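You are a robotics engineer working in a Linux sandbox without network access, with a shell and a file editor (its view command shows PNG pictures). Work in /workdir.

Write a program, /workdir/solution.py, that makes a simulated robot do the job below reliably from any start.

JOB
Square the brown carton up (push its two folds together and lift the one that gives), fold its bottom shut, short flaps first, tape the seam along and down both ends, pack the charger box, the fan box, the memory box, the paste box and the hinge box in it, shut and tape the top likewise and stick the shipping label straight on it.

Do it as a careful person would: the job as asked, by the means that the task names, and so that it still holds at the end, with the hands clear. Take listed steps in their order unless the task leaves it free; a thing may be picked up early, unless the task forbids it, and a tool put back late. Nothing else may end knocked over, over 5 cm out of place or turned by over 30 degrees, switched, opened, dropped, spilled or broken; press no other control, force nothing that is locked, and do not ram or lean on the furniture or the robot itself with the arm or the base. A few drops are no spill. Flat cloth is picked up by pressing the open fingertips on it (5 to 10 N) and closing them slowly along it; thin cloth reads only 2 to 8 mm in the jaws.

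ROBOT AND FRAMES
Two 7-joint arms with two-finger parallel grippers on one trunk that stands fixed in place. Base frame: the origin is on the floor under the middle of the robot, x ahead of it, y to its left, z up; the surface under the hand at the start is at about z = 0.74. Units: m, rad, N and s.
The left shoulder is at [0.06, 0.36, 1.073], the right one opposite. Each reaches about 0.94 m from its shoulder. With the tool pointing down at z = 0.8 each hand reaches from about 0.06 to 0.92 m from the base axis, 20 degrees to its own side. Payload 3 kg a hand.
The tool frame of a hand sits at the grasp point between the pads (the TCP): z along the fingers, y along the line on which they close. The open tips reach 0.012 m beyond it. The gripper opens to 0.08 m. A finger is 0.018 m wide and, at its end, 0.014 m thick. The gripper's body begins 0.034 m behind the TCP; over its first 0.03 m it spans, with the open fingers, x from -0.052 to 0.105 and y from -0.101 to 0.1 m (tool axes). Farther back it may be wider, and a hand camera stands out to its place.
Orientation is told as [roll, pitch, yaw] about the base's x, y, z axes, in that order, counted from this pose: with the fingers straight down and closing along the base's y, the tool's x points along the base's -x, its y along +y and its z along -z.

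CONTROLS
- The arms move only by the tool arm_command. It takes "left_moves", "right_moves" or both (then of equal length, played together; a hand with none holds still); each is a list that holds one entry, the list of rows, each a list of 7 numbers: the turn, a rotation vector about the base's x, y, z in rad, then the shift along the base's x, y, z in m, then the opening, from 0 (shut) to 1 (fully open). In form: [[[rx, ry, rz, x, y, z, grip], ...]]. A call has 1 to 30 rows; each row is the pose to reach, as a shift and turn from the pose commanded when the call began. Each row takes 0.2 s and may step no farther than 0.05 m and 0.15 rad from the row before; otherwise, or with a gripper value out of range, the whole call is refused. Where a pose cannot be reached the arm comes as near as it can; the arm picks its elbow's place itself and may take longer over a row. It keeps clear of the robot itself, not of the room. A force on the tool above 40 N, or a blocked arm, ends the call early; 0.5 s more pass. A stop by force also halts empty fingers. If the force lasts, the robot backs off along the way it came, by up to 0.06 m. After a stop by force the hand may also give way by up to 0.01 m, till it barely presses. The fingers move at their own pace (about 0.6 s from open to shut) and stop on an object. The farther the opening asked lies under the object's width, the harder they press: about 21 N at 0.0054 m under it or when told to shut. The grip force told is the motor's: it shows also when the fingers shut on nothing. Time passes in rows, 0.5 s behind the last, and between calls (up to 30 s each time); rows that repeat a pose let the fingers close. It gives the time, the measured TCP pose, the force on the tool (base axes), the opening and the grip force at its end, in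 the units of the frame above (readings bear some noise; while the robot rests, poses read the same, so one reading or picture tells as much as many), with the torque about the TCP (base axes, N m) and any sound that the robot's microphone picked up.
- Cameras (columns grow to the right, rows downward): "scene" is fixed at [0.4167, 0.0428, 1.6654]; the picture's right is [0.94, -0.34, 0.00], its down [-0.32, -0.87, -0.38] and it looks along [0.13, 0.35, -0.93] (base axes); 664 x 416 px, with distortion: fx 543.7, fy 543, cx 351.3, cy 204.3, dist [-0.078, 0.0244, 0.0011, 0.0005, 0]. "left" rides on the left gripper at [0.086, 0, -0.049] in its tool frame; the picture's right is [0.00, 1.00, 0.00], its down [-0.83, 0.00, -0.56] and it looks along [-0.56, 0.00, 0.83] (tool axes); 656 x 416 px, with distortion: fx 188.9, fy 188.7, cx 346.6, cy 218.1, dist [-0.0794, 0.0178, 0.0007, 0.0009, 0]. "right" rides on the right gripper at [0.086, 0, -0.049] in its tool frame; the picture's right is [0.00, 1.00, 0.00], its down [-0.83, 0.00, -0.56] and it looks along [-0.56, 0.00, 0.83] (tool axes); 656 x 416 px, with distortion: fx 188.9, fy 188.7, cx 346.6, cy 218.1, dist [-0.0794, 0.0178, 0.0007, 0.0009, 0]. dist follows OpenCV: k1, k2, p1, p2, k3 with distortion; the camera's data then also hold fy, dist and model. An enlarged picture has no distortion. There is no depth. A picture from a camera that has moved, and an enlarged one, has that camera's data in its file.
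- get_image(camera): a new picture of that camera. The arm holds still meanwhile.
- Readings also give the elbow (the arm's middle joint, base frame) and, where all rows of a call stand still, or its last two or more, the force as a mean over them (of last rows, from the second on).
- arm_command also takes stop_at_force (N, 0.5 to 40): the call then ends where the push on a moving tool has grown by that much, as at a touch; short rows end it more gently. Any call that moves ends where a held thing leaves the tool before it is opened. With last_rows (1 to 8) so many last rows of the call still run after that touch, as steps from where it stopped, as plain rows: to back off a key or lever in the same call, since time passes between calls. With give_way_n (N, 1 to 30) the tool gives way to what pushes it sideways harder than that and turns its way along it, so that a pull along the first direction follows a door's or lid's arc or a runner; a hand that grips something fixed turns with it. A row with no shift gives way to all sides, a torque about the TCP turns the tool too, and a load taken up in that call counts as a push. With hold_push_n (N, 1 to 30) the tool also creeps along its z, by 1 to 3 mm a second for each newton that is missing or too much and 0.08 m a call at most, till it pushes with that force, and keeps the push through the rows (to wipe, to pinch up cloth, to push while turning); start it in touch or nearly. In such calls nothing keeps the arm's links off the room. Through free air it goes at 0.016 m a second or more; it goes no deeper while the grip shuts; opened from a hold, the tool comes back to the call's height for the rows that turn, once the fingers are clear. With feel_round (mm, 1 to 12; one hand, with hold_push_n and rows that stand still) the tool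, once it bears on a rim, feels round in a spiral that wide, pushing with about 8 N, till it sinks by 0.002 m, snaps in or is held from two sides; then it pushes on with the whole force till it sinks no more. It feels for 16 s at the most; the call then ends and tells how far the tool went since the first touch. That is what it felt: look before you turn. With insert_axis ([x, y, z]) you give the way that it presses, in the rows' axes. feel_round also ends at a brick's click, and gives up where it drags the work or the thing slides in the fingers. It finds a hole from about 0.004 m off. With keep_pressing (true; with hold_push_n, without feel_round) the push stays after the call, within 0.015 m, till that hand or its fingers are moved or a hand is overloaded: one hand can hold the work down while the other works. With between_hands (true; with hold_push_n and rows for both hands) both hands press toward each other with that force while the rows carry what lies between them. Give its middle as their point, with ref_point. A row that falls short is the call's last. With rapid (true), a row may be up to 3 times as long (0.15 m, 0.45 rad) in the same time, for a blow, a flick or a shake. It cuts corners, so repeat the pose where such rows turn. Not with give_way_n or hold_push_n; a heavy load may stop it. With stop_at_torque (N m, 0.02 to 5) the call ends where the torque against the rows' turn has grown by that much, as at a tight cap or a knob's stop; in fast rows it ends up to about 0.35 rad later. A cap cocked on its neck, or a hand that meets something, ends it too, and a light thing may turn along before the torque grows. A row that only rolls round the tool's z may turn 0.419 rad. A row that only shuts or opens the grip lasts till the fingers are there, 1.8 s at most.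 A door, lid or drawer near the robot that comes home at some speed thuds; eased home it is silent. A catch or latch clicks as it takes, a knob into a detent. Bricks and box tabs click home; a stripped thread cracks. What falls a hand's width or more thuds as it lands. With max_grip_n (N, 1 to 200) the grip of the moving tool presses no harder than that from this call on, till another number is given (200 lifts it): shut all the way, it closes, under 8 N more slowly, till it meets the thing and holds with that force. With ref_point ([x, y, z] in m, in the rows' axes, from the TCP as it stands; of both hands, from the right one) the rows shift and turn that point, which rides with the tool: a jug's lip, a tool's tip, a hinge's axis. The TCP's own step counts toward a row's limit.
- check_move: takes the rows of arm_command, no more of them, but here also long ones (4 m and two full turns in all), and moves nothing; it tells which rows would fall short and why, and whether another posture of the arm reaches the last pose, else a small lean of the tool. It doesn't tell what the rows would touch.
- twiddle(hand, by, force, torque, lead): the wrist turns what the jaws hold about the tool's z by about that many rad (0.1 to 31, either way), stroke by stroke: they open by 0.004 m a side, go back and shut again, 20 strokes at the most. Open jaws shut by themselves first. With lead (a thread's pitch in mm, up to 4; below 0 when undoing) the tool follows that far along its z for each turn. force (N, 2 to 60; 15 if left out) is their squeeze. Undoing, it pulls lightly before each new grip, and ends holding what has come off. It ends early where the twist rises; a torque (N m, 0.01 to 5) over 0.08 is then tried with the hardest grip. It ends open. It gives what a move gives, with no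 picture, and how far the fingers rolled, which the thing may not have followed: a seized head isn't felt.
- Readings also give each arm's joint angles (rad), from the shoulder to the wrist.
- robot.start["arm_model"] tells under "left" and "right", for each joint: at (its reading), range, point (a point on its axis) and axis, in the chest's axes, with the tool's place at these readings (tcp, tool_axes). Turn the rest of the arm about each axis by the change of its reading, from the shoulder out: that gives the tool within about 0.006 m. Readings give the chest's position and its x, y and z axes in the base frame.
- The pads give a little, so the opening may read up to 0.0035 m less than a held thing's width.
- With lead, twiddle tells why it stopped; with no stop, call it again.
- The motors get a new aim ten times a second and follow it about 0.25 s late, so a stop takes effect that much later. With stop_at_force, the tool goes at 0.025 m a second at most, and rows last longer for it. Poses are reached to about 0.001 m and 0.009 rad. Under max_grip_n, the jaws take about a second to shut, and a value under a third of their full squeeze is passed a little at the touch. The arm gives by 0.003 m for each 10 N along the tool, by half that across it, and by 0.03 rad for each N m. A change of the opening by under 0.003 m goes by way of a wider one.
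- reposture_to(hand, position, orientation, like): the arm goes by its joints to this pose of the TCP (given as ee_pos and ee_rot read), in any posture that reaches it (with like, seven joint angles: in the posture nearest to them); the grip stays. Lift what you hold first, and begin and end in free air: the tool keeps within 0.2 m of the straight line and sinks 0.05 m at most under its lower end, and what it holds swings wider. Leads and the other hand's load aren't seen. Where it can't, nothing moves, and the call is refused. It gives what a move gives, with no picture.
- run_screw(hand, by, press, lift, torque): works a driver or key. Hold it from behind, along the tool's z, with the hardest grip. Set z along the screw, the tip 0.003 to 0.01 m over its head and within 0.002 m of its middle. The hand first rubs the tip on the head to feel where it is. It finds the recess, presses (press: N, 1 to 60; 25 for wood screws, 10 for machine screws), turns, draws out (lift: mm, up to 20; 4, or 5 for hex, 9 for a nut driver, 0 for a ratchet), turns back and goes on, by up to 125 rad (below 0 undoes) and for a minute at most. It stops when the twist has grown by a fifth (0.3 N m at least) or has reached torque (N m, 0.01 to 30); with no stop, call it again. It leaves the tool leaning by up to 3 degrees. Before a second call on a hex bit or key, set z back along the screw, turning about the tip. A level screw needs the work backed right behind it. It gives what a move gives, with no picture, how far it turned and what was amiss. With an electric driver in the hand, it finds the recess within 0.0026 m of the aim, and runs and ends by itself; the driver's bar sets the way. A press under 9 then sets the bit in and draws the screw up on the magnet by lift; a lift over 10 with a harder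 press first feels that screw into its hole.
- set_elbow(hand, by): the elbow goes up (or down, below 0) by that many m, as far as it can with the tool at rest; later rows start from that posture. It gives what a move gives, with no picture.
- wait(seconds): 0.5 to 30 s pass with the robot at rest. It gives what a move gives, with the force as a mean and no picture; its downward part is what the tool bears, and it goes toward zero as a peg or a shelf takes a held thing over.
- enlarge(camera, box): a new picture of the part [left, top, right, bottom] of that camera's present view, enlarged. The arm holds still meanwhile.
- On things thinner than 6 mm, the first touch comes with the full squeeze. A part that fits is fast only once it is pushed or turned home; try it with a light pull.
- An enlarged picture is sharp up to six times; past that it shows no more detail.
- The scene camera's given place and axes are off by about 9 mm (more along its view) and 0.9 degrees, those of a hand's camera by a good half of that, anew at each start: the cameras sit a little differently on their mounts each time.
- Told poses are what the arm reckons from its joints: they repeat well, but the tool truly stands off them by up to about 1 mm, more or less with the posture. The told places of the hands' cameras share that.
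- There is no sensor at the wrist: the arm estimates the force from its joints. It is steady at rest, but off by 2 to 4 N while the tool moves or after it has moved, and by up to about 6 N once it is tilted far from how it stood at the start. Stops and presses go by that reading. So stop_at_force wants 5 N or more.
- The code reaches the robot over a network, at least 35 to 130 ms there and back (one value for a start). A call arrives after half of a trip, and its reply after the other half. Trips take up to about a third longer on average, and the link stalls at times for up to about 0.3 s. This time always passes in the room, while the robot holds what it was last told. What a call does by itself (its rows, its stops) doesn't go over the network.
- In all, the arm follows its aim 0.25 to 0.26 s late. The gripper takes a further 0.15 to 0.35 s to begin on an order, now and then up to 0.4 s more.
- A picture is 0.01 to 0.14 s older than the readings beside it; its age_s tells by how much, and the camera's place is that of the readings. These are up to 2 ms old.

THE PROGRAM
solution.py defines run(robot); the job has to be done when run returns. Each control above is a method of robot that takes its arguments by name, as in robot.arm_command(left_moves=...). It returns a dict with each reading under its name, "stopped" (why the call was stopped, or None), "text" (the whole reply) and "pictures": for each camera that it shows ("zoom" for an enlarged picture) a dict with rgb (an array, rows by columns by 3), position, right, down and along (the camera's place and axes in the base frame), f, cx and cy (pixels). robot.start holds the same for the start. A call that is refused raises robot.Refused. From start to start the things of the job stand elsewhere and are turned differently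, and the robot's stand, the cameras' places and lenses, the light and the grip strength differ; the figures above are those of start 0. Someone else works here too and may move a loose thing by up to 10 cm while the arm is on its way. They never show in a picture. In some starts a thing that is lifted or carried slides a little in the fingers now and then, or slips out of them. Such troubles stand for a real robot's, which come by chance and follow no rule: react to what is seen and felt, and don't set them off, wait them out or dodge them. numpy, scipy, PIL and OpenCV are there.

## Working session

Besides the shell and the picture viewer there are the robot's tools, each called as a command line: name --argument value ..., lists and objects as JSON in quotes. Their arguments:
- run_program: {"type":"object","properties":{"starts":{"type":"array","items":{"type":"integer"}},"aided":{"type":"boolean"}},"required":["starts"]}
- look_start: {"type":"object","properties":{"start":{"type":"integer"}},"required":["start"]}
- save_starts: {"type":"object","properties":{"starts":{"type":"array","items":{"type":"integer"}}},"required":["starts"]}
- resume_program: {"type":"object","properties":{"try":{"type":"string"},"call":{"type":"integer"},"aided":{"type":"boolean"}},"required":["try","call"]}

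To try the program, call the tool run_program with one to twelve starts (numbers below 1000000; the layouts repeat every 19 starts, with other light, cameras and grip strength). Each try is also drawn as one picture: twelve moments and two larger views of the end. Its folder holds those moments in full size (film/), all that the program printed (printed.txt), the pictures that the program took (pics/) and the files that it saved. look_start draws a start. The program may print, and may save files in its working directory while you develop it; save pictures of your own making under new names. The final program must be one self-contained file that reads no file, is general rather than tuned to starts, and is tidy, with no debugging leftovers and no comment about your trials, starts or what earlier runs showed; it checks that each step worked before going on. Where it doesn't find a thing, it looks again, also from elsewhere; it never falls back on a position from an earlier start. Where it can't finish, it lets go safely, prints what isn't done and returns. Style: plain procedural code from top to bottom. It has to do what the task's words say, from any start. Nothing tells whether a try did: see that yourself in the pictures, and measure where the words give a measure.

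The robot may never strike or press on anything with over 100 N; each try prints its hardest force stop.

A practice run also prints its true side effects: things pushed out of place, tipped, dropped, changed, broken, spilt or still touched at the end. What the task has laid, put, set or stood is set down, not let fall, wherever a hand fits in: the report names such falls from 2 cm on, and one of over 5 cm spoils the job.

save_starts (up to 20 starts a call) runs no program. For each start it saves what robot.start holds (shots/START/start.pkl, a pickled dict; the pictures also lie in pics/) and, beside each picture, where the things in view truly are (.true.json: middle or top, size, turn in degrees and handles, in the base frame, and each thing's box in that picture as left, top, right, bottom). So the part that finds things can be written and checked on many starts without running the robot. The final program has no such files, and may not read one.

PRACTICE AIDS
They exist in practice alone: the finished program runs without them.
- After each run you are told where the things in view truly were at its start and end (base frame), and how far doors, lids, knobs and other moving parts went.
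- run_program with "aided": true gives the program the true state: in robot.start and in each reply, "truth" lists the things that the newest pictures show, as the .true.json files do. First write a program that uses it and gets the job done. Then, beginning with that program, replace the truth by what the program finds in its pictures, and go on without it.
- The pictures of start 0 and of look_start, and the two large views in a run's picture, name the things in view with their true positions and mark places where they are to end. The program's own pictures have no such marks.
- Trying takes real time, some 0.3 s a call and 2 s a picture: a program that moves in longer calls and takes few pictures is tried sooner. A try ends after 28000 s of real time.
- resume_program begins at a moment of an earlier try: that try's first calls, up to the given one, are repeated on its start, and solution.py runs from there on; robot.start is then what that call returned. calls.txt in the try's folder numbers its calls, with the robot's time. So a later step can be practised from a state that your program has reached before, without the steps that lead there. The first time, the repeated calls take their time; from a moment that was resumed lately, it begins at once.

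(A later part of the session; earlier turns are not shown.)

```bash
cd /workdir && cat dev/sol/10_base.py dev/sol/30_motion.py
```

```text
"""Sets up a flat carton, tapes its bottom, packs five boxes, tapes its top and labels it.

Lengths are in metres and angles in degrees, joint angles excepted. A pose of a hand is
(position, axes, opening). A place of a thing is (x, y, yaw, ...) on the table.
"""
import itertools

import cv2
import numpy as np
from scipy.optimize import least_squares
from scipy.spatial.transform import Rotation

X, Y, Z = np.eye(3)
SIDE = {"left": 1, "right": -1}
OTHER = {"left": "right", "right": "left"}
DOWN = np.diag([-1.0, 1.0, -1.0])       # tool axes with the fingers down, closing along y
TABLE = 0.74
TABLE_SIZE = (0.7, 0.8)
TIP = 0.0122                            # from the TCP to the fingertips
ROWS = 30                               # in one call
TRIES = 3
ROOMY, CRAMPED = 3, 20                  # costs of a hand's way to a thing: the most that is good, and that is possible

# The carton: its inside, its hinges from the middle, their heights with each end up, and the flaps' length.
INNER = (0.22, 0.15)
HALF = {"short": 0.112, "long": 0.0768}
HINGE = {"bottom": {"short": 0.1635, "long": 0.167}, "top": {"short": 0.088, "long": 0.0927}}
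FLAP = 0.076
CARD = 0.0035
FLAT = (0.243, 0.372)
FOLD_GRIP = -0.026                      # where the folds are held, from their middle
CLASP_HEIGHT = 0.109                    # where the walls are held to turn the carton over
FLAPS = {"short": slice(4, 6), "long": slice(6, 8)}     # in the carton's place, and among its parts
SPREAD = {"short": -90, "long": -82}    # how far the top flaps are bent outward; half of it stays
AJAR = 53                               # where long flaps rest after they were held shut
LABEL = (0.114, 0.076)
LABEL_GRIP = 0.021                      # from where the label bends to the fingertips that hold it
LABEL_SPOT = np.array([0, 0.036, 0.0947])
LEAFLET = (0.42, 0.3)
FEEDER = (0.108, 0.12, 0.075)
BOXES = {"memory": (0.08, 0.042, 0.018), "paste": (0.07, 0.026, 0.024), "charger": (0.09, 0.048, 0.03),
         "fan": (0.055, 0.055, 0.022), "hinge": (0.075, 0.034, 0.024)}
# The tape gun lying on its side, from its middle, with x toward its nose.
GUN_ROLLER = np.array([0.1415, -0.0505, 0.0])
GUN_WIDTH = 0.058
GUN_HANDLE = 0.022
GUN_ON_EDGE = ((90, -7, 0.017), (-90, -20, 0.021))      # its roll, pitch and rise on each edge
ROLLER = 0.0115
DABS = (0.043, 0.017)                   # how far down the end walls the tape is pressed on
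DAB_LEAN = {1: 90, -1: 18}              # the handle's slope at the far and the near wall

ROBOT = {}      # the robot's link and its newest readings
ARMS = {}       # per hand: the model of the arm
AIM = {}        # per hand: the pose last commanded
CAMERAS = {}    # per hand: the colour of the table and the error of the mount
PLACES = {}     # per thing: where it was last seen
LIFTED = {}     # per thing that was lifted and not set down again: where it lay
TAPED = set()   # the stretches of tape that were heard to run


class Trouble(Exception):
    """A step that did not work."""


def require(condition, trouble):
    if not condition:
        raise Trouble(trouble)


# ---------------------------------------------------------------- geometry

def vec(*values):
    return np.array(values, float)


def sin(angle):
    return np.sin(np.radians(angle))


def cos(angle):
    return np.cos(np.radians(angle))


def turn(axis, angle):
    return cv2.Rodrigues(axis * np.radians(angle))[0]


def wrap(angle, period=360):
    return (angle + period / 2) % period - period / 2


def axes(along, camera_side):
    """Tool axes with the fingers along one direction and the camera toward another."""
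    y = np.cross(along, camera_side)
    y = y / np.linalg.norm(y)
    return np.column_stack([np.cross(y, along), y, along])


def at(place, points):
    """Points given in the frame of a place on the table, in the base frame."""
    return np.asarray(points, float) @ turn(Z, place[2]).T + (place[0], place[1], TABLE)


def moved(place, shift):
    """The place shifted along its own axes."""
    return vec(*at(place, shift)[:2], *place[2:])


def distance(first, second):
    return np.hypot(first[0] - second[0], first[1] - second[1])


def spot(ahead, left, yaw=0):
    """A place, told from the middle of the table's near edge."""
    return PLACES["table"] + (ahead - TABLE_SIZE[0] / 2, left, yaw)


def block(middle, size, tilt=0):
    """The corners of a block, tilted about y; corners 4, 2 and 1 adjoin corner 0 along x, y and z."""
    corners = np.array(list(itertools.product((-0.5, 0.5), repeat=3))) * size
    return corners @ turn(Y, tilt).T + middle


def clearance(points, radii, blocks):
    """The least gap between a set of balls (last axis but one) and the blocks."""
    least = np.full(points.shape[:-2], 1.0)
    for corners in blocks:
        edges = corners[[4, 2, 1]] - corners[0]
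        size = np.linalg.norm(edges, axis=1)
        beyond = np.abs((points - corners.mean(0)) @ (edges.T / size)) - size / 2
        gaps = np.linalg.norm(np.maximum(beyond, 0), axis=-1) + np.minimum(beyond.max(-1), 0) - radii
        least = np.minimum(least, gaps.min(-1))
    return least


# ---------------------------------------------------------------- the things' shapes, as convex parts

def carton_parts(end, skew, *flaps):
    """Walls and upper flaps of the carton with that end up; a flap's angle is 0 upright and 90 shut."""
    parts = []
    for (kind, azimuth), angle in zip((("short", 0), ("short", 180), ("long", 90), ("long", 270)), flaps):
        width = INNER[kind == "short"]
        hinge = vec(HALF[kind], 0, HINGE[end][kind])
        wall = block(hinge * (1, 1, 0.5), (0.001, width, hinge[2]))
        flap = block(hinge + FLAP / 2 * vec(-sin(angle), 0, cos(angle)), (0.001, width - 0.006, FLAP - 0.002), -angle)
        parts += [part @ turn(Z, azimuth).T for part in (wall, flap)]
    return [part + np.outer(part[:, 1], X) * sin(skew) for part in parts[::2] + parts[1::2]]


def gun_frame(roll, pitch, rise):
    """The gun's middle and axes in the frame of its place; it rises where it lies on other things."""
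    return (GUN_WIDTH / 2 + rise) * Z, turn(Y, pitch) @ turn(X, roll)


def gun_parts(roll, pitch, rise):
    """The gun's tape and handle, and blocks round the rest; rolled over, its plate hides part of the handle."""
    angles, length = np.arange(0, 360, 20), 0.128 if cos(roll) > 0 else 0.106
    tape = np.vstack([np.c_[0.038 + 0.054 * cos(angles), 0.01 + 0.054 * sin(angles), 0 * angles + z]
                      for z in (-0.025, 0.025)])
    handle = block((length / 2 - 0.151, -0.017, 0), (length, GUN_HANDLE, 0.03))
    nose = block((0.12, -0.04, 0), (0.07, 0.05, GUN_WIDTH))
    reel = [block(0, (0.108, 0.045, GUN_WIDTH)) @ turn(Z, angle) + (0.038, 0.01, 0) for angle in (0, 45, 90, 135)]
    middle, lying = gun_frame(roll, pitch, rise)
    return [middle + part @ lying.T for part in (tape, handle, nose, *reel)]


def leaflet_part(height):
    """The leaflet from its foot up to a height along its leaning sheet."""
    return block(height / 2 * vec(sin(25), 0, cos(25)), (0.002, LEAFLET[0], height), 25)


def shape(name, place):
    """The convex parts that make the outline of a thing at a place."""
    if name in HINGE:
        parts = carton_parts(name, *place[3:])
    elif name in BOXES:
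        parts = [block((0, 0, place[5] / 2), place[3:])]
    elif name == "gun":
        parts = gun_parts(*place[3:])[:2]
    elif name == "flat":
        parts = [block((0, 0, 0.005), (*FLAT, 0.008))]
    elif name == "label":
        parts = [block((0, 0, place[3]), (*LABEL, 0.0004))]
    elif name == "feeder":
        parts = [block((0.031, 0, FEEDER[2] / 2), FEEDER)]
    else:
        parts = [leaflet_part(0.05)]
    return [at(place, part) for part in parts]


# ---------------------------------------------------------------- moving

def call(control, **arguments):
    reply = getattr(ROBOT["link"], control)(**arguments)
    ROBOT.update(reply, sounds=ROBOT["sounds"] + str(reply.get("heard", "")))
    return reply


def heard(sound):
    """How often a sound was heard since this was last asked."""
    count, ROBOT["sounds"] = ROBOT["sounds"].count(sound), ""
    return count


def holds(hand, width, excess=0.005):
    return AIM[hand][2] == 0 and -0.005 < ROBOT[hand + "_opening"] - width < excess


def both(pose_of, *arguments, speed=0.2, **named):
    """A step for both hands; pose_of takes the side first, 1 for the left hand."""
    return {"speed": speed, **{hand: pose_of(side, *arguments, **named) for hand, side in SIDE.items()}}


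def shifted(pose, shift, opening=None):
    return pose[0] + shift, pose[1], pose[2] if opening is None else opening


def placed(place, *steps):
    """Steps given in the frame of a place, in the base frame."""
    return [{**step, **{hand: (at(place, step[hand][0]), turn(Z, place[2]) @ step[hand][1], step[hand][2])
                        for hand in SIDE if hand in step}} for step in steps]


def fingertip(point, normal, tool, opening, finger=0):
    """The pose in which one fingertip (1 or -1 along the tool's y) or both (0) rest on a point of a face."""
    corners = np.array([(x, side * (0.04 * opening + y), TIP) for side in ((finger,) if finger else (1, -1))
                        for x in (-0.009, 0.009) for y in (0, 0.014)]) @ tool.T
    middle = corners.mean(0)
    return point - middle - normal * ((corners - middle) @ normal).min(), tool, opening


def push(hand, direction):
    """The force with which a hand pushes in a direction."""
    return -np.dot(ROBOT[hand + "_force"], direction)


def rows_of(steps, start):
    """Per hand, the poses along straight lines through the steps, a row apart."""
    last = dict(start)
    rows = {hand: [] for hand in SIDE if any(hand in step for step in steps)}
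    for step in steps:
        goal = {hand: step.get(hand, last[hand]) for hand in rows}
        ways = {hand: (goal[hand][0] - last[hand][0],
                       Rotation.from_matrix(goal[hand][1] @ last[hand][1].T).as_rotvec(degrees=True)) for hand in rows}
        count = int(max(max(np.linalg.norm(shift) / (0.2 * step.get("speed", 0.2)), np.linalg.norm(twist) / 8.3)
                        for shift, twist in ways.values()) - 1e-6) + 1
        for hand, (shift, twist) in ways.items():
            rows[hand] += [(last[hand][0] + k * shift, turn(twist, k) @ last[hand][1], goal[hand][2])
                           for k in np.arange(1, count + 1) / count]
        last.update(goal)
    return rows


def follow(*steps, **options):
    """Moves through the steps; with stop_at_force, tells whether it touched."""
    rows = rows_of(steps, AIM)
    for first in range(0, max(map(len, rows.values())), ROWS):
        part = {hand: poses[first:first + ROWS] for hand, poses in rows.items()}
        moves = {hand + "_moves": [[np.r_[Rotation.from_matrix(tool @ AIM[hand][1].T).as_rotvec(),
                                          position - AIM[hand][0], opening].tolist()
                                    for position, tool, opening in poses]] for hand, poses in part.items()}
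        reply = call("arm_command", **moves, **options)
        hitch = reply["stopped"] or " ".join(f"{key} {reply[key]}" for key in reply if "out of reach" in key)
        for hand, poses in part.items():
            AIM[hand] = (*pose_now(hand), poses[-1][2]) if hitch else poses[-1]
        if hitch and not (options and reply["stopped"]):
            raise Trouble(hitch)
        if hitch:
            return True
    return False


def set_grip(opening, *hands):
    follow(*[{hand: shifted(AIM[hand], 0, opening) for hand in hands}] * 2)


def obstacles(*but):
    """Blocks for the table, the wall on its left, the apparatus on its right and the things on it."""
    table = PLACES["table"]
    blocks = [at(table, block((0, -0.4, -0.05), (TABLE_SIZE[0], 2, 0.1))),
              at(table, block((0, TABLE_SIZE[1] / 2 + 0.495, 0), (4, 1, 4))),
              at(table, block((0.15, -TABLE_SIZE[1] / 2 - 0.34, 0), (0.4, 0.6, 0.26)))] * ("table" not in but)
    for name, place in PLACES.items():
        if name in (*but, "table", "packing"):
            continue
        if name == "leaflet":
            blocks.append(at(place, leaflet_part(LEAFLET[1])))
        elif name == "gun":
            blocks += [at(place, part) for part in gun_parts(*place[3:])[1:]]
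        else:
            blocks += shape(name, place)
    return blocks


def hand_room(poses, blocks):
    """For each pose of a hand, the least gap to the blocks of its body, and that of its fingers."""
    arm = ARMS["left"]
    own = arm["link"] == 7
    positions, tools, openings = (np.array(column) for column in zip(*poses))
    body, (fingers, radii) = (arm["middle"][own] - arm["tcp"]) @ arm["tool_axes"].T, finger_balls(openings)
    return (clearance(positions[:, None] + body @ tools.transpose(0, 2, 1), arm["radius"][own], blocks),
            clearance(positions[:, None] + fingers @ tools.transpose(0, 2, 1), radii, blocks))


def room_around(place, size):
    """The gap between the carton, covering that size at a place, and the other things."""
    shares = np.linspace(-0.5, 0.5, 15)
    points = at(place, [(x * size[0], y * size[1], 0.014) for x in shares for y in shares])
    return clearance(points, 0, obstacles("table", "flat", *HINGE))


def lack(value, wanted):
    """A cost that is 0 from the wanted value up, 1 at nothing and grows fast below that."""
    return np.maximum(1 - value / wanted, 0) ** 2


def ball_gap(first, first_radii, second, second_radii):
    squares = np.sum(first ** 2, -1)[..., None] + np.sum(second ** 2, -1)[..., None, :] - 2 * first @ second.swapaxes(-1, -2)
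    return (np.sqrt(np.maximum(squares, 0)) - first_radii[:, None] - second_radii).min((-2, -1))


def postures(hand, paths, blocks):
    """Tries each path (equally many poses) from many postures of the arm.

    Gives the costs (path, posture) and the joint angles (path, posture, pose).
    """
    arm, now = ARMS[hand], joints_now(hand)
    seeds = np.array([(swing, 0.2 + 0.6 * abs(swing), -swing, 2.2, roll, 0.8, 0)
                      for swing in (0, -0.5, 0.5, -1.2, 1.2) for roll in (0, -1.7, 1.7)] + [now[0]])
    positions = np.repeat([[pose[0] for pose in path] for path in paths], len(seeds), axis=0)
    tools = np.repeat([[pose[1] for pose in path] for path in paths], len(seeds), axis=0)
    joints = np.tile(seeds, (len(paths), 1))
    wrists = positions[:, 0] - 0.2 * tools[:, 0, :, 2] - arm["shoulder"]
    joints[:, 0] -= SIDE[hand] * np.arctan2(wrists[:, 1], wrists[:, 0])
    joints[len(seeds) - 1::len(seeds)] = now
    rest = arm["tool_axes"] @ link_frames(hand, joints)[0][:, 7].transpose(0, 2, 1) @ tools[:, 0]
    roll = np.arctan2(rest[:, 1, 0] - rest[:, 0, 1], rest[:, 0, 0] + rest[:, 1, 1])
    middle = arm["range"][6].mean()
    joints[:, 6] = middle + wrap(joints[:, 6] + roll * (arm["axis"][6] @ arm["tool_axes"][2]) - middle, 2 * np.pi)

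    track, worst = [], 0
    outer, own = arm["link"] >= 5, (arm["link"] > 0) & (arm["link"] < 7)
    columns = [np.concatenate([each[key][each["link"] == 0] for each in ARMS.values()]) for key in ("middle", "radius")]
    for i in range(positions.shape[1]):
        joints, miss = solve_joints(hand, joints, positions[:, i], tools[:, i], 5 if i else 25)
        balls = arm_balls(hand, joints)
        margin = np.minimum(joints - arm["range"][:, 0], arm["range"][:, 1] - joints).min(1)
        cost = (4000 * np.maximum(miss - 0.001, 0) + 5 * lack(margin, 0.2) + 3 * (1.4 - balls[:, 9, 2])
                + 8 * lack(clearance(balls[:, own], arm["radius"][own], blocks), 0.025)
                + 8 * lack(ball_gap(balls[:, outer], arm["radius"][outer], *columns), 0.06))
        worst = np.maximum(worst, cost)
        track.append(joints)
    costs = worst + 0.1 * np.linalg.norm(track[0] - now, axis=1) + np.mean(np.square(track), axis=0)[:, 2]
    return costs.reshape(len(paths), -1), np.stack(track, 1).reshape(len(paths), len(seeds), -1, 7)


def swerve(positions):
    """How far ways of the tool (last axis but one) sink under their lower end, and stray from the straight line."""
    first, last = positions[..., :1, :], positions[..., -1:, :]
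    line = first + np.linspace(0, 1, positions.shape[-2])[:, None] * (last - first)
    return (np.minimum(first, last) - positions)[..., 2].max(-1), np.linalg.norm(positions - line, axis=-1).max(-1)


def way_costs(hand, ways):
    """For ways of joint angles, a cost that grows as the arm nears things or the robot, or the tool swerves."""
    arm, other, blocks = ARMS[hand], OTHER[hand], obstacles()
    moving, outer = arm["link"] > 0, arm["link"] >= 5
    balls, positions = arm_balls(hand, ways.reshape(-1, 7)), tool_poses(hand, ways.reshape(-1, 7))[0]
    gaps = [clearance(balls[:, moving], arm["radius"][moving], blocks), clearance(positions[:, None], 0.03, blocks),
            ball_gap(balls[:, outer], arm["radius"][outer], arm["middle"][~moving], arm["radius"][~moving] + 0.01),
            ball_gap(balls, arm["radius"], arm_balls(other, joints_now(other)), ARMS[other]["radius"])]
    sink, stray = swerve(positions.reshape(len(ways), -1, 3))
    return (lack(np.array(gaps), 0.03).reshape(4, len(ways), -1).sum((0, 2))
            + lack(0.06 - sink, 0.03) + lack(0.22 - stray, 0.07))


def route(hand, goal):
    """Joint angles along a way to the goal, bowed as far as it takes to make it a good one."""
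    shares, chance = np.linspace(0, 1, 17)[:, None], np.random.default_rng(0)
    straight, bows = joints_now(hand) + shares * (goal - joints_now(hand)), np.zeros((1, 7))
    for spread in (0.6, 0.4, 0.3, 0.2, 0.1, 0):
        ways = np.clip(straight + 4 * shares * (1 - shares) * bows[:, None], *(ARMS[hand]["range"] + (0.05, -0.05)).T)
        costs = way_costs(hand, ways) + 0.5 * np.linalg.norm(bows, axis=1)
        if costs.min() < 0.5:
            break
        bows = bows[costs.argmin()] + spread * np.vstack([np.zeros(7), chance.normal(size=(60, 7))])
    return ways[costs.argmin()]


def travel(hand, way, pose, insist, leeway):
    """Takes an arm along a way of joint angles to a pose; in halves if the way is bent, or refused and insisted on."""
    positions, tools = tool_poses(hand, way)
    sink, stray = swerve(positions)
    if sink < 0.04 and stray < leeway and np.abs(way - np.linspace(way[0], way[-1], len(way))).max() < 0.1:
        try:
            reply = call("reposture_to", hand=hand, position=pose[0].tolist(), like=way[-1].tolist(),
                         orientation=Rotation.from_matrix(pose[1] @ DOWN).as_euler("xyz").tolist())
            AIM[hand] = (*(pose_now(hand) if reply["stopped"] else pose[:2]), AIM[hand][2])
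            require(not reply["stopped"], reply["stopped"])
            return True
        except ROBOT["link"].Refused:
            if len(way) == 2 or not insist:
                return False
    half = len(way) // 2
    return (travel(hand, way[:half + 1], (positions[half], tools[half]), insist, leeway)
            and travel(hand, way[half:], pose, insist, leeway))


def best_pair(options):
    """From each arm's costs and tracks of joint angles, the two tracks that go best together, and their cost."""
    costs, tracks, balls = {}, {}, {}
    for hand, (cost, track) in options.items():
        best = np.argsort(cost)[:6]
        costs[hand], tracks[hand] = cost[best], track[best]
        balls[hand] = arm_balls(hand, track[best].reshape(-1, 7)).reshape(len(best), track.shape[1], -1, 3)
    gaps = ball_gap(balls["left"][:, None], ARMS["left"]["radius"], balls["right"], ARMS["right"]["radius"])
    total = costs["left"][:, None] + costs["right"] + 6 * lack(gaps - 0.015, 0.05).max(2)
    left, right = np.unravel_index(total.argmin(), total.shape)
    return {"left": tracks["left"][left], "right": tracks["right"][right]}, total.min()


def prepare(*steps, but=()):
    """Brings the hands to the first step, in the postures that suit all the steps best."""
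    rows = rows_of([dict(step, speed=0.2) for step in steps], {**AIM, **steps[0]})
    options = {hand: (np.zeros(1), joints_now(hand)[None]) for hand in SIDE}
    for hand, poses in rows.items():
        (cost,), (track,) = postures(hand, [poses[:-1:2] + poses[-1:]], obstacles(*but))
        ways = np.linspace(joints_now(hand), track[:, 0], 9, axis=1)
        options[hand] = cost + np.minimum(way_costs(hand, ways), 1.5), track
    tracks, _ = best_pair(options)

    # The hand that gives room goes first.
    waiting = sorted((hand for hand in rows if np.abs(tracks[hand][0] - joints_now(hand)).max() > 0.15),
                     key=lambda hand: SIDE[hand] * (AIM[hand][0][1] - steps[0][hand][0][1]))
    for terms in ((False, 0.06), (True, 0.06), (True, 0.18), (True, 0.18)):
        waiting = [hand for hand in waiting if not travel(hand, route(hand, tracks[hand][0]), steps[0][hand], *terms)]
    require(not waiting, "an arm finds no way to its next pose")
    follow(dict(steps[0], speed=0.2))


def effort(trials, *but):
    """For each list of steps of both hands, a cost that grows as the arms get cramped or near to things."""
    blocks, options, costs = obstacles(*but), {}, 0
    rows = [rows_of([dict(step, speed=9) for step in steps], steps[0]) for steps in trials]
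    count = max(len(row["left"]) for row in rows)
    for hand in SIDE:
        paths = [row[hand] + row[hand][-1:] * (count - len(row[hand])) for row in rows]
        options[hand] = postures(hand, paths, blocks)
        costs = costs + vec(*[8 * lack(hand_room(path, blocks)[0].min(), 0.018) for path in paths])
    return costs + [best_pair({hand: (cost[i], track[i]) for hand, (cost, track) in options.items()})[1]
                    for i in range(len(trials))]


def roomiest(paths, costs, *but):
    """The best of some paths of a hand, once room and reach are added to their costs: its cost, hand and number."""
    blocks, best = obstacles(*but), (CRAMPED, "", 0)
    rooms = np.array([hand_room(path, blocks) for path in paths]).min(2)
    costs = costs + 16 * lack(rooms, (0.02, 0.008)).sum(1)
    for few in np.array_split(np.argsort(costs), len(paths) // 16 + 1):
        if costs[few[0]] + 1 < best[0]:
            for hand in SIDE:
                reach = postures(hand, [paths[i][:-1:3] + paths[i][-1:] for i in few], blocks)[0].min(1)
                best = min(best, *[(costs[i] + cost / 2, hand, i) for i, cost in zip(few, reach)])
    return best


def look_pose(side, x, y, height=0.34, yaw=0, lean=0):
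    """A hand above the table, turned outward by yaw and leaning back by lean."""
    return vec(x, y, TABLE + height), turn(Z, -side * yaw) @ turn(Y, lean) @ DOWN, 1.0


def park(hand):
    prepare({hand: look_pose(1, 0.5, 0.38, 0.68, 90) if hand == "left" else look_pose(-1, 0.42, -0.32, 0.45, 90)})
```

```bash
cd /workdir && cat dev/devtail.py | head -120; cat dev/rv.py; cat dev/lg.sh; ls runs | tail -12; ls runs/070_start114
```

```text
# ================================================================ DEV TAIL
import sys as _sys, pickle as _pk, time as _time, copy as _copy, base64 as _b64, traceback as _tb
_LOG = open('log.txt', 'w'); _D = {'n': 0, 'job': -1, 'states': {}, 'views': [], 'truth': {}, 'finds': []}
_LOW = ('call', 'follow', 'travel', 'set_grip', '<listcomp>', '<lambda>', '<dictcomp>', 'run', '_w', '_m', '_where', '<genexpr>', '_job', 'succeeds')
def _log(*a): print(*a, file=_LOG, flush=True)
def _f(v, k=1, d=0): return '(' + ','.join('%.*f' % (d, x * k) for x in v) + ')'
def _pl(p): return '(%.4f,%.4f' % tuple(p[:2]) + ''.join(',%.1f' % x for x in p[2:] if abs(x) > .1 or x == 0 or x == p[2]) + ')'
def _where():
    f = _sys._getframe(); st = []
    while f:
        if f.f_globals is globals() and f.f_code.co_name not in _LOW: st.append('%s:%d' % (f.f_code.co_name, f.f_lineno - f.f_code.co_firstlineno))
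        f = f.f_back
    return st
class _Stop(BaseException): pass
class _Proxy:
    def __init__(s, robot): s._r = robot; s.Refused = robot.Refused; s.start = robot.start
    def __getattr__(s, name):
        def _m(**kw):
            st = _where(); w = '<'.join(st[:3 if st and st[0].startswith(('prepare', 'take_view')) else 1])
            try: r = getattr(s._r, name)(**kw)
            except s.Refused as e:
                _log('  REFUSED', name, kw.get('hand', ''), w, str(e)[:300]); raise
            _D['n'] += 1
            for t in r.get('truth') or []: _D['truth'][t['name']] = dict(t, n=_D['n'])
            if name in ('get_image', 'enlarge'):
                p = next(iter(r['pictures'].values()))
                _D['views'].append({'n': _D['n'], 'camera': kw['camera'], 'where': w, 'truth': r.get('truth'), 'places': _copy.deepcopy(PLACES), 'cameras': _copy.deepcopy(CAMERAS),
                    'png': cv2.imencode('.png', np.asarray(p['rgb'], np.uint8))[1].tobytes() if _OPT.get('png') else None,
                    'pic': {k: v for k, v in p.items() if k != 'rgb'}, 'robot': {k: v for k, v in ROBOT.items() if k not in ('link', 'pictures', 'truth', 'text')}})
                p['n'] = _D['n']
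                return r
            o = '#%d t%.0f %s %s' % (_D['n'], r['time_s'], {'arm_command': 'mv', 'reposture_to': 'rp'}.get(name, name), w)
            for h in SIDE:
                if h + '_moves' in kw or name == 'wait':
                    e = np.array(r[h + '_ee_pos']) - AIM[h][0] - (kw[h + '_moves'][0][-1][3:6] if name != 'wait' else 0)
                    o += ' |%s e%s F%s o%.1f' % (h[0], _f(e, 1000), _f(r[h + '_force']), r[h + '_opening'] * 1000)
            if 'hand' in kw: o += ' %s q%s' % (kw['hand'][0], _f(r[kw['hand'] + '_joint angles'], 1, 1)) + ' dq%.2f' % np.abs(np.array(r[kw['hand'] + '_joint angles']) - kw.get('like', 0)).max()
            if r['stopped']: o += ' STOPPED ' + str(r['stopped'])[:200]
            for k in r:
                if not any(x in k for x in ('_ee_', '_force', 'torque', 'opening', 'joint', 'elbow', 'chest', 'truth', 'pictures', 'text', 'time_s', 'stopped', 'stops so', 'mean force', 'hardest press')): o += ' [%s: %s]' % (k, str(r[k])[:200])
            if _peeking(st) and 'right_moves' in kw: o += ' T' + _f(r['right_ft_torque'], 1, 1) + ' g%.0f' % r['right_grasp_force']
            _log(o)
            if _peeking(st) and not st[0].startswith('prepare'):
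                ROBOT.update(r); _peek()
            return r
        return _m
def _peeking(st): return any(x.split(':')[0] in _OPT.get('peek', ()) for x in st[:1])
def _peek(size=None):
    c = _D['scene']; p = PLACES.get('bottom', PLACES.get('top', PLACES.get('flat'))); d = vec(p[0], p[1], .9) - c['position']; z = d @ c['along']; size = size or _OPT.get('size', .55)
    u, v, w = c['cx'] + c['f'] * (d @ c['right']) / z, c['cy'] + c['f'] * (d @ c['down']) / z, c['f'] * size / z / 2
    try: ROBOT['link'].enlarge(camera='scene', box=[int(max(0, u - w)), int(max(0, v - .7 * w)), int(min(663, u + w)), int(min(415, v + .7 * w))])
    except ROBOT['link'].Refused: ROBOT['link'].get_image(camera='scene')
    T = {k: t for k, t in _D['truth'].items() if t['n'] == _D['n']}; o = '       peek'
    for k in ('brown carton inside', 'brown carton', 'brown carton back wall'):
        if k in T: t = T[k]; o += ' %s%s %s' % (k[13:], _f(t.get('top', t.get('centre')), 1000), t.get('yaw', '')); break
    for h in [h for h in SIDE if 'red tape gun' in T and .01 < ROBOT[h + '_opening'] < .03]:
        t = T['red tape gun']; p, R = pose_now(h); o += ' gun in tool %s h%s' % (_f((t['centre'] - p) @ R, 1000), _f((t['handles'][0] - p) @ R, 1000))
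    _log(o, _flaps())
_follow = follow
def follow(*a, **k):
    global ROWS
    ROWS = _OPT.get('rows', 30) if _peeking(_where()) else 30
    return _follow(*a, **k)
def _true(name):
    T = _D['truth']; k = {'gun': 'red tape gun', 'label': 'shipping label', 'leaflet': 'carton leaflet'}.get(name, name + ' box')
    if name in ('flat', 'bottom', 'top'):
        t = T.get('brown carton inside')
        if not t: return None
        a = t['yaw'] + 90
        if name == 'flat': return vec(t['top'][0] + .04 * cos(a) + .075 * sin(a), t['top'][1] + .04 * sin(a) - .075 * cos(a), a), t['n']
        return vec(*t['top'][:2], t['yaw']), t['n']
    if k not in T: return None
    t = T[k]; p = vec(*t['centre'][:2], t['yaw'] + 90 * (name in ('label', 'leaflet')))
    return (moved(p, -.0965 * X) if name == 'leaflet' else p), t['n']
def _cmp(name):
    t = _true(name); p = PLACES[name]
    return '%s %s' % (name, _pl(p)) + ('' if t is None else ' ERR%s %.1f%s' % (_f(p[:2] - t[0][:2], 1000), wrap(p[2] - t[0][2], 90 if name == 'fan' else 180), '' if _D['n'] - t[1] < 8 else ' (old)'))
def _flaps():
    T = _D['truth']
    return ' '.join('%s=%.0f' % (''.join(w[0] for w in k.split()[2:]), t['now']) for k, t in sorted(T.items()) if 'now' in t and 'carton' in k and _D['n'] - t['n'] < 3)
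def _hook(name, after):
    f = globals()[name]
    def _w(*a, **k):
        t = _time.process_time(); r = f(*a, **k); _log('   ', name, after(r, *a), '(cpu %.1f)' % (_time.process_time() - t)); return r
    globals()[name] = _w
def _fitted(r, views, guesses, *a):
    _D['finds'].append({'views': [v.get('n') for v in views], 'guesses': guesses, 'result': r})
    return ' '.join('%s q%.0f' % (n, 100 * v[1]) for n, v in r.items())
def _brief(r): return str([_pl(x) if isinstance(x, np.ndarray) and x.ndim == 1 and len(x) > 2 else x for x in (r if isinstance(r, tuple) else [r])])[:160]
_hook('fit', _fitted)
_hook('locate', lambda r, name, *a: '%s %s %s' % (r, _cmp(name), _flaps() if name in HINGE else ''))
_hook('survey', lambda r: '\n      '.join([''] + [_cmp(n) for n in PLACES] + ['%s mount %s %s table %s' % (h, _f(c['mount'][:3], 1000), _f(c['mount'][3:], 1, 1), _f(c['table'], 1, 2)) for h, c in CAMERAS.items()]))
_hook('shows', lambda r, views, name, *a: '%s %.2f' % (name, r))
for _n in ('best_place', 'plan_squaring', 'free_place', 'plan_label'): _hook(_n, lambda r, *a: _brief(r))
def _save(): _pk.dump({k: _D[k] for k in ('states', 'views', 'finds', 'start')}, open('dev.pkl', 'wb'))
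_succeeds = succeeds
def _job(title, f, *a):
    _D['job'] += 1; j = _D['job']
    if j < _OPT['first']: return True
    if j == _OPT['first'] and _STATE:
        s = _pk.loads(_b64.b64decode(_STATE)); _D['n'] = s['n']
        for k in ('PLACES', 'CAMERAS', 'AIM', 'ROBOT', 'LIFTED', 'TAPED'): globals()[k].update(s.get(k, {}))
        if len(PLACES.get('gun', ())) == 4: PLACES['gun'] = vec(*PLACES['gun'], 0, 0)
        if '_patch' in globals(): _patch()
    _D['states'][j] = _copy.deepcopy({'n': _D['n'], 'PLACES': PLACES, 'CAMERAS': CAMERAS, 'AIM': AIM, 'LIFTED': LIFTED, 'TAPED': TAPED, 'ROBOT': {k: v for k, v in ROBOT.items() if k not in ('link', 'pictures', 'truth', 'text')}})
    if j > _OPT['last']: raise _Stop
    _log('JOB', j, f.__name__, a, 'at call', _D['n']); ok = _succeeds(title, f, *a)
    if _OPT.get('snap'): ROBOT['link'].get_image(camera='scene'); _log('    END', j, _flaps())
    return ok
succeeds = _job
_run, _let_go = run, let_go
def let_go():
    _log('TROUBLE', '<'.join(f.name for f in _tb.extract_tb(_sys.exc_info()[2])[:1:-1]), str(_sys.exc_info()[1])[:150]); ROBOT['link'].get_image(camera='scene'); [ROBOT['link'].get_image(camera=h) for h in SIDE]; _let_go()
def run(robot):
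    p = _Proxy(robot)
    _D['now'] = robot.start
    if _STATE: p.start = _pk.loads(_b64.b64decode(_STATE))['start']
    _D['start'] = {k: v for k, v in p.start.items() if k not in ('pictures', 'truth', 'text')}
"""offline replay of a run's views"""
import os; os.environ['OMP_NUM_THREADS']='1'; os.environ['OPENBLAS_NUM_THREADS']='1'
import sys,glob,pickle,copy,types,numpy as np,cv2
np.set_printoptions(precision=3,suppress=True,linewidth=220)
def load():
    src=''.join(open(f).read() for f in sorted(glob.glob('/workdir/dev/sol/*.py'))); M=types.ModuleType('sol'); open('/tmp/sol.py','w').write(src); exec(compile(src,'/tmp/sol.py','exec'),M.__dict__); cv2.setNumThreads(1); return M
class Run:
    def __init__(s,pat,M=None):
        s.d=glob.glob('/workdir/runs/'+pat)[0]; s.D=pickle.load(open(s.d+'/dev.pkl','rb')); s.M=M or load(); s.V={v['n']:v for v in s.D['views']}
        files=sorted(f for f in glob.glob(s.d+'/pics/*.png') if not os.path.basename(f).startswith('000'))[-len(s.V):]
        for v,f in zip(s.D['views'],files): v['file']=f; assert v['camera'] in f or 'zoom' in f,(f,v['camera'])
        for h in s.M.SIDE: s.M.model_arm(h,s.D['start'])
    def state(s,n):
        M=s.M; v=s.V[n]
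        for k,x in (('PLACES','places'),('CAMERAS','cameras'),('ROBOT','robot')): getattr(M,k).clear(); getattr(M,k).update(copy.deepcopy(v[x]))
        if len(M.PLACES.get('gun',()))==4: M.PLACES['gun']=M.vec(*M.PLACES['gun'],0,0)
        for h in M.SIDE: M.AIM[h]=(*M.pose_now(h),M.ROBOT[h+'_opening']/.08)
    def view(s,n):
        M=s.M; v=s.V[n]; s.state(n); p=dict(v['pic'],rgb=cv2.imread(v['file'])[:,:,::-1],n=n)
        M.ROBOT['link']=types.SimpleNamespace(get_image=lambda camera:{'pictures':{camera:p}}); return M.take_view(v['camera'])
    def truth(s,*ns):
        return {t['name']:t for n in ns for t in (s.V[n]['truth'] or [])}
    def carton(s,ns,near):
        """true place of the standing carton (x,y,yaw,skew) from wall centres/inside"""
        T=s.truth(*ns); M=s.M; t=T.get('brown carton inside'); w=[T[k] for k in T if k.endswith(' wall') and 'carton' in k]
        if not t or not w: return None
        lw=w[0]['now'] if 'back' not in w[0]['name'] else 180-w[0]['now']; yaw=near+M.wrap(t['yaw']-near,180); up=t['top'][2]>.87
        skew=(90-lw)*(1 if up else -1); front=M.turn(M.Z,t['yaw'])@M.vec(0,-1,0); sgn=np.sign(front@M.turn(M.Z,yaw)[:,1])
        return M.vec(*M.moved(M.vec(*t['top'][:2],yaw),(-sgn*.075*M.sin(skew),sgn*.075*(1-M.cos(skew)),0)),skew)
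def draw(M,v,things,k=2,like=None,crop=None):
    im=np.clip(v['rgb'],0,255).astype(np.uint8)[:,:,::-1]
    if like: im=np.dstack([(127+120*M.likeness(v,like)).astype(np.uint8)]*3)
    im=cv2.resize(im,None,fx=k,fy=k,interpolation=cv2.INTER_CUBIC); im[cv2.resize(v['free'],None,fx=k,fy=k)<.5,1]//=2; pts=[]
    for i,(n,p) in enumerate(things):
        for part in (M.shape(n,p) if isinstance(n,str) else p):
            h=cv2.convexHull(M.project(v,part).astype(np.float32),returnPoints=False)[:,0]; P=np.vstack([np.linspace(part[a],part[b],6) for a,b in zip(h,np.roll(h,-1))]); q=(M.project(v,P)+.5)*k-.5; pts.append(q)
            cv2.polylines(im,[np.round(q*16).astype(np.int32)],True,((255,255,0),(0,0,255),(0,255,0))[i%3],1,cv2.LINE_AA,4)
    if crop:
        c=(np.vstack(pts).min(0)+np.vstack(pts).max(0))/2; im=cv2.getRectSubPix(im,crop,tuple(np.round(c)+.5))
    return im
#!/bin/bash
# lg.sh RUNGLOB JOB [JOBEND] : log of a job without routine lines
for d in /workdir/runs/$1; do echo "== $(basename $d)"; awk -v a="JOB $2 " -v b="JOB $((${3:-$2}+1)) " 'index($0,a)==1{p=1} index($0,b)==1{p=0} p' $d/log.txt | grep -vE "^    fit |^JOB" | awk '/STOPPED|REFUSED|\[/ || !/prepare:[0-9]+<look|mv prepare/' | sed -e 's/(cpu [0-9.]*)//' -e 's/(the readings are.*measured one//' -e 's/-0\([,)]\)/0\1/g' -e 's/e(0,0,0) //g' -e 's/prepare:[0-9]*<//' | cut -c1-${W:-200} | head -${N:-200}; done
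068_start109
069_start81
070_start105
070_start107
070_start110
070_start111
070_start112
070_start113
070_start114
070_start115
070_start116
070_start117
calls.txt
dev.pkl
film
film.png
log.txt
pics
printed.txt
solution.py
```

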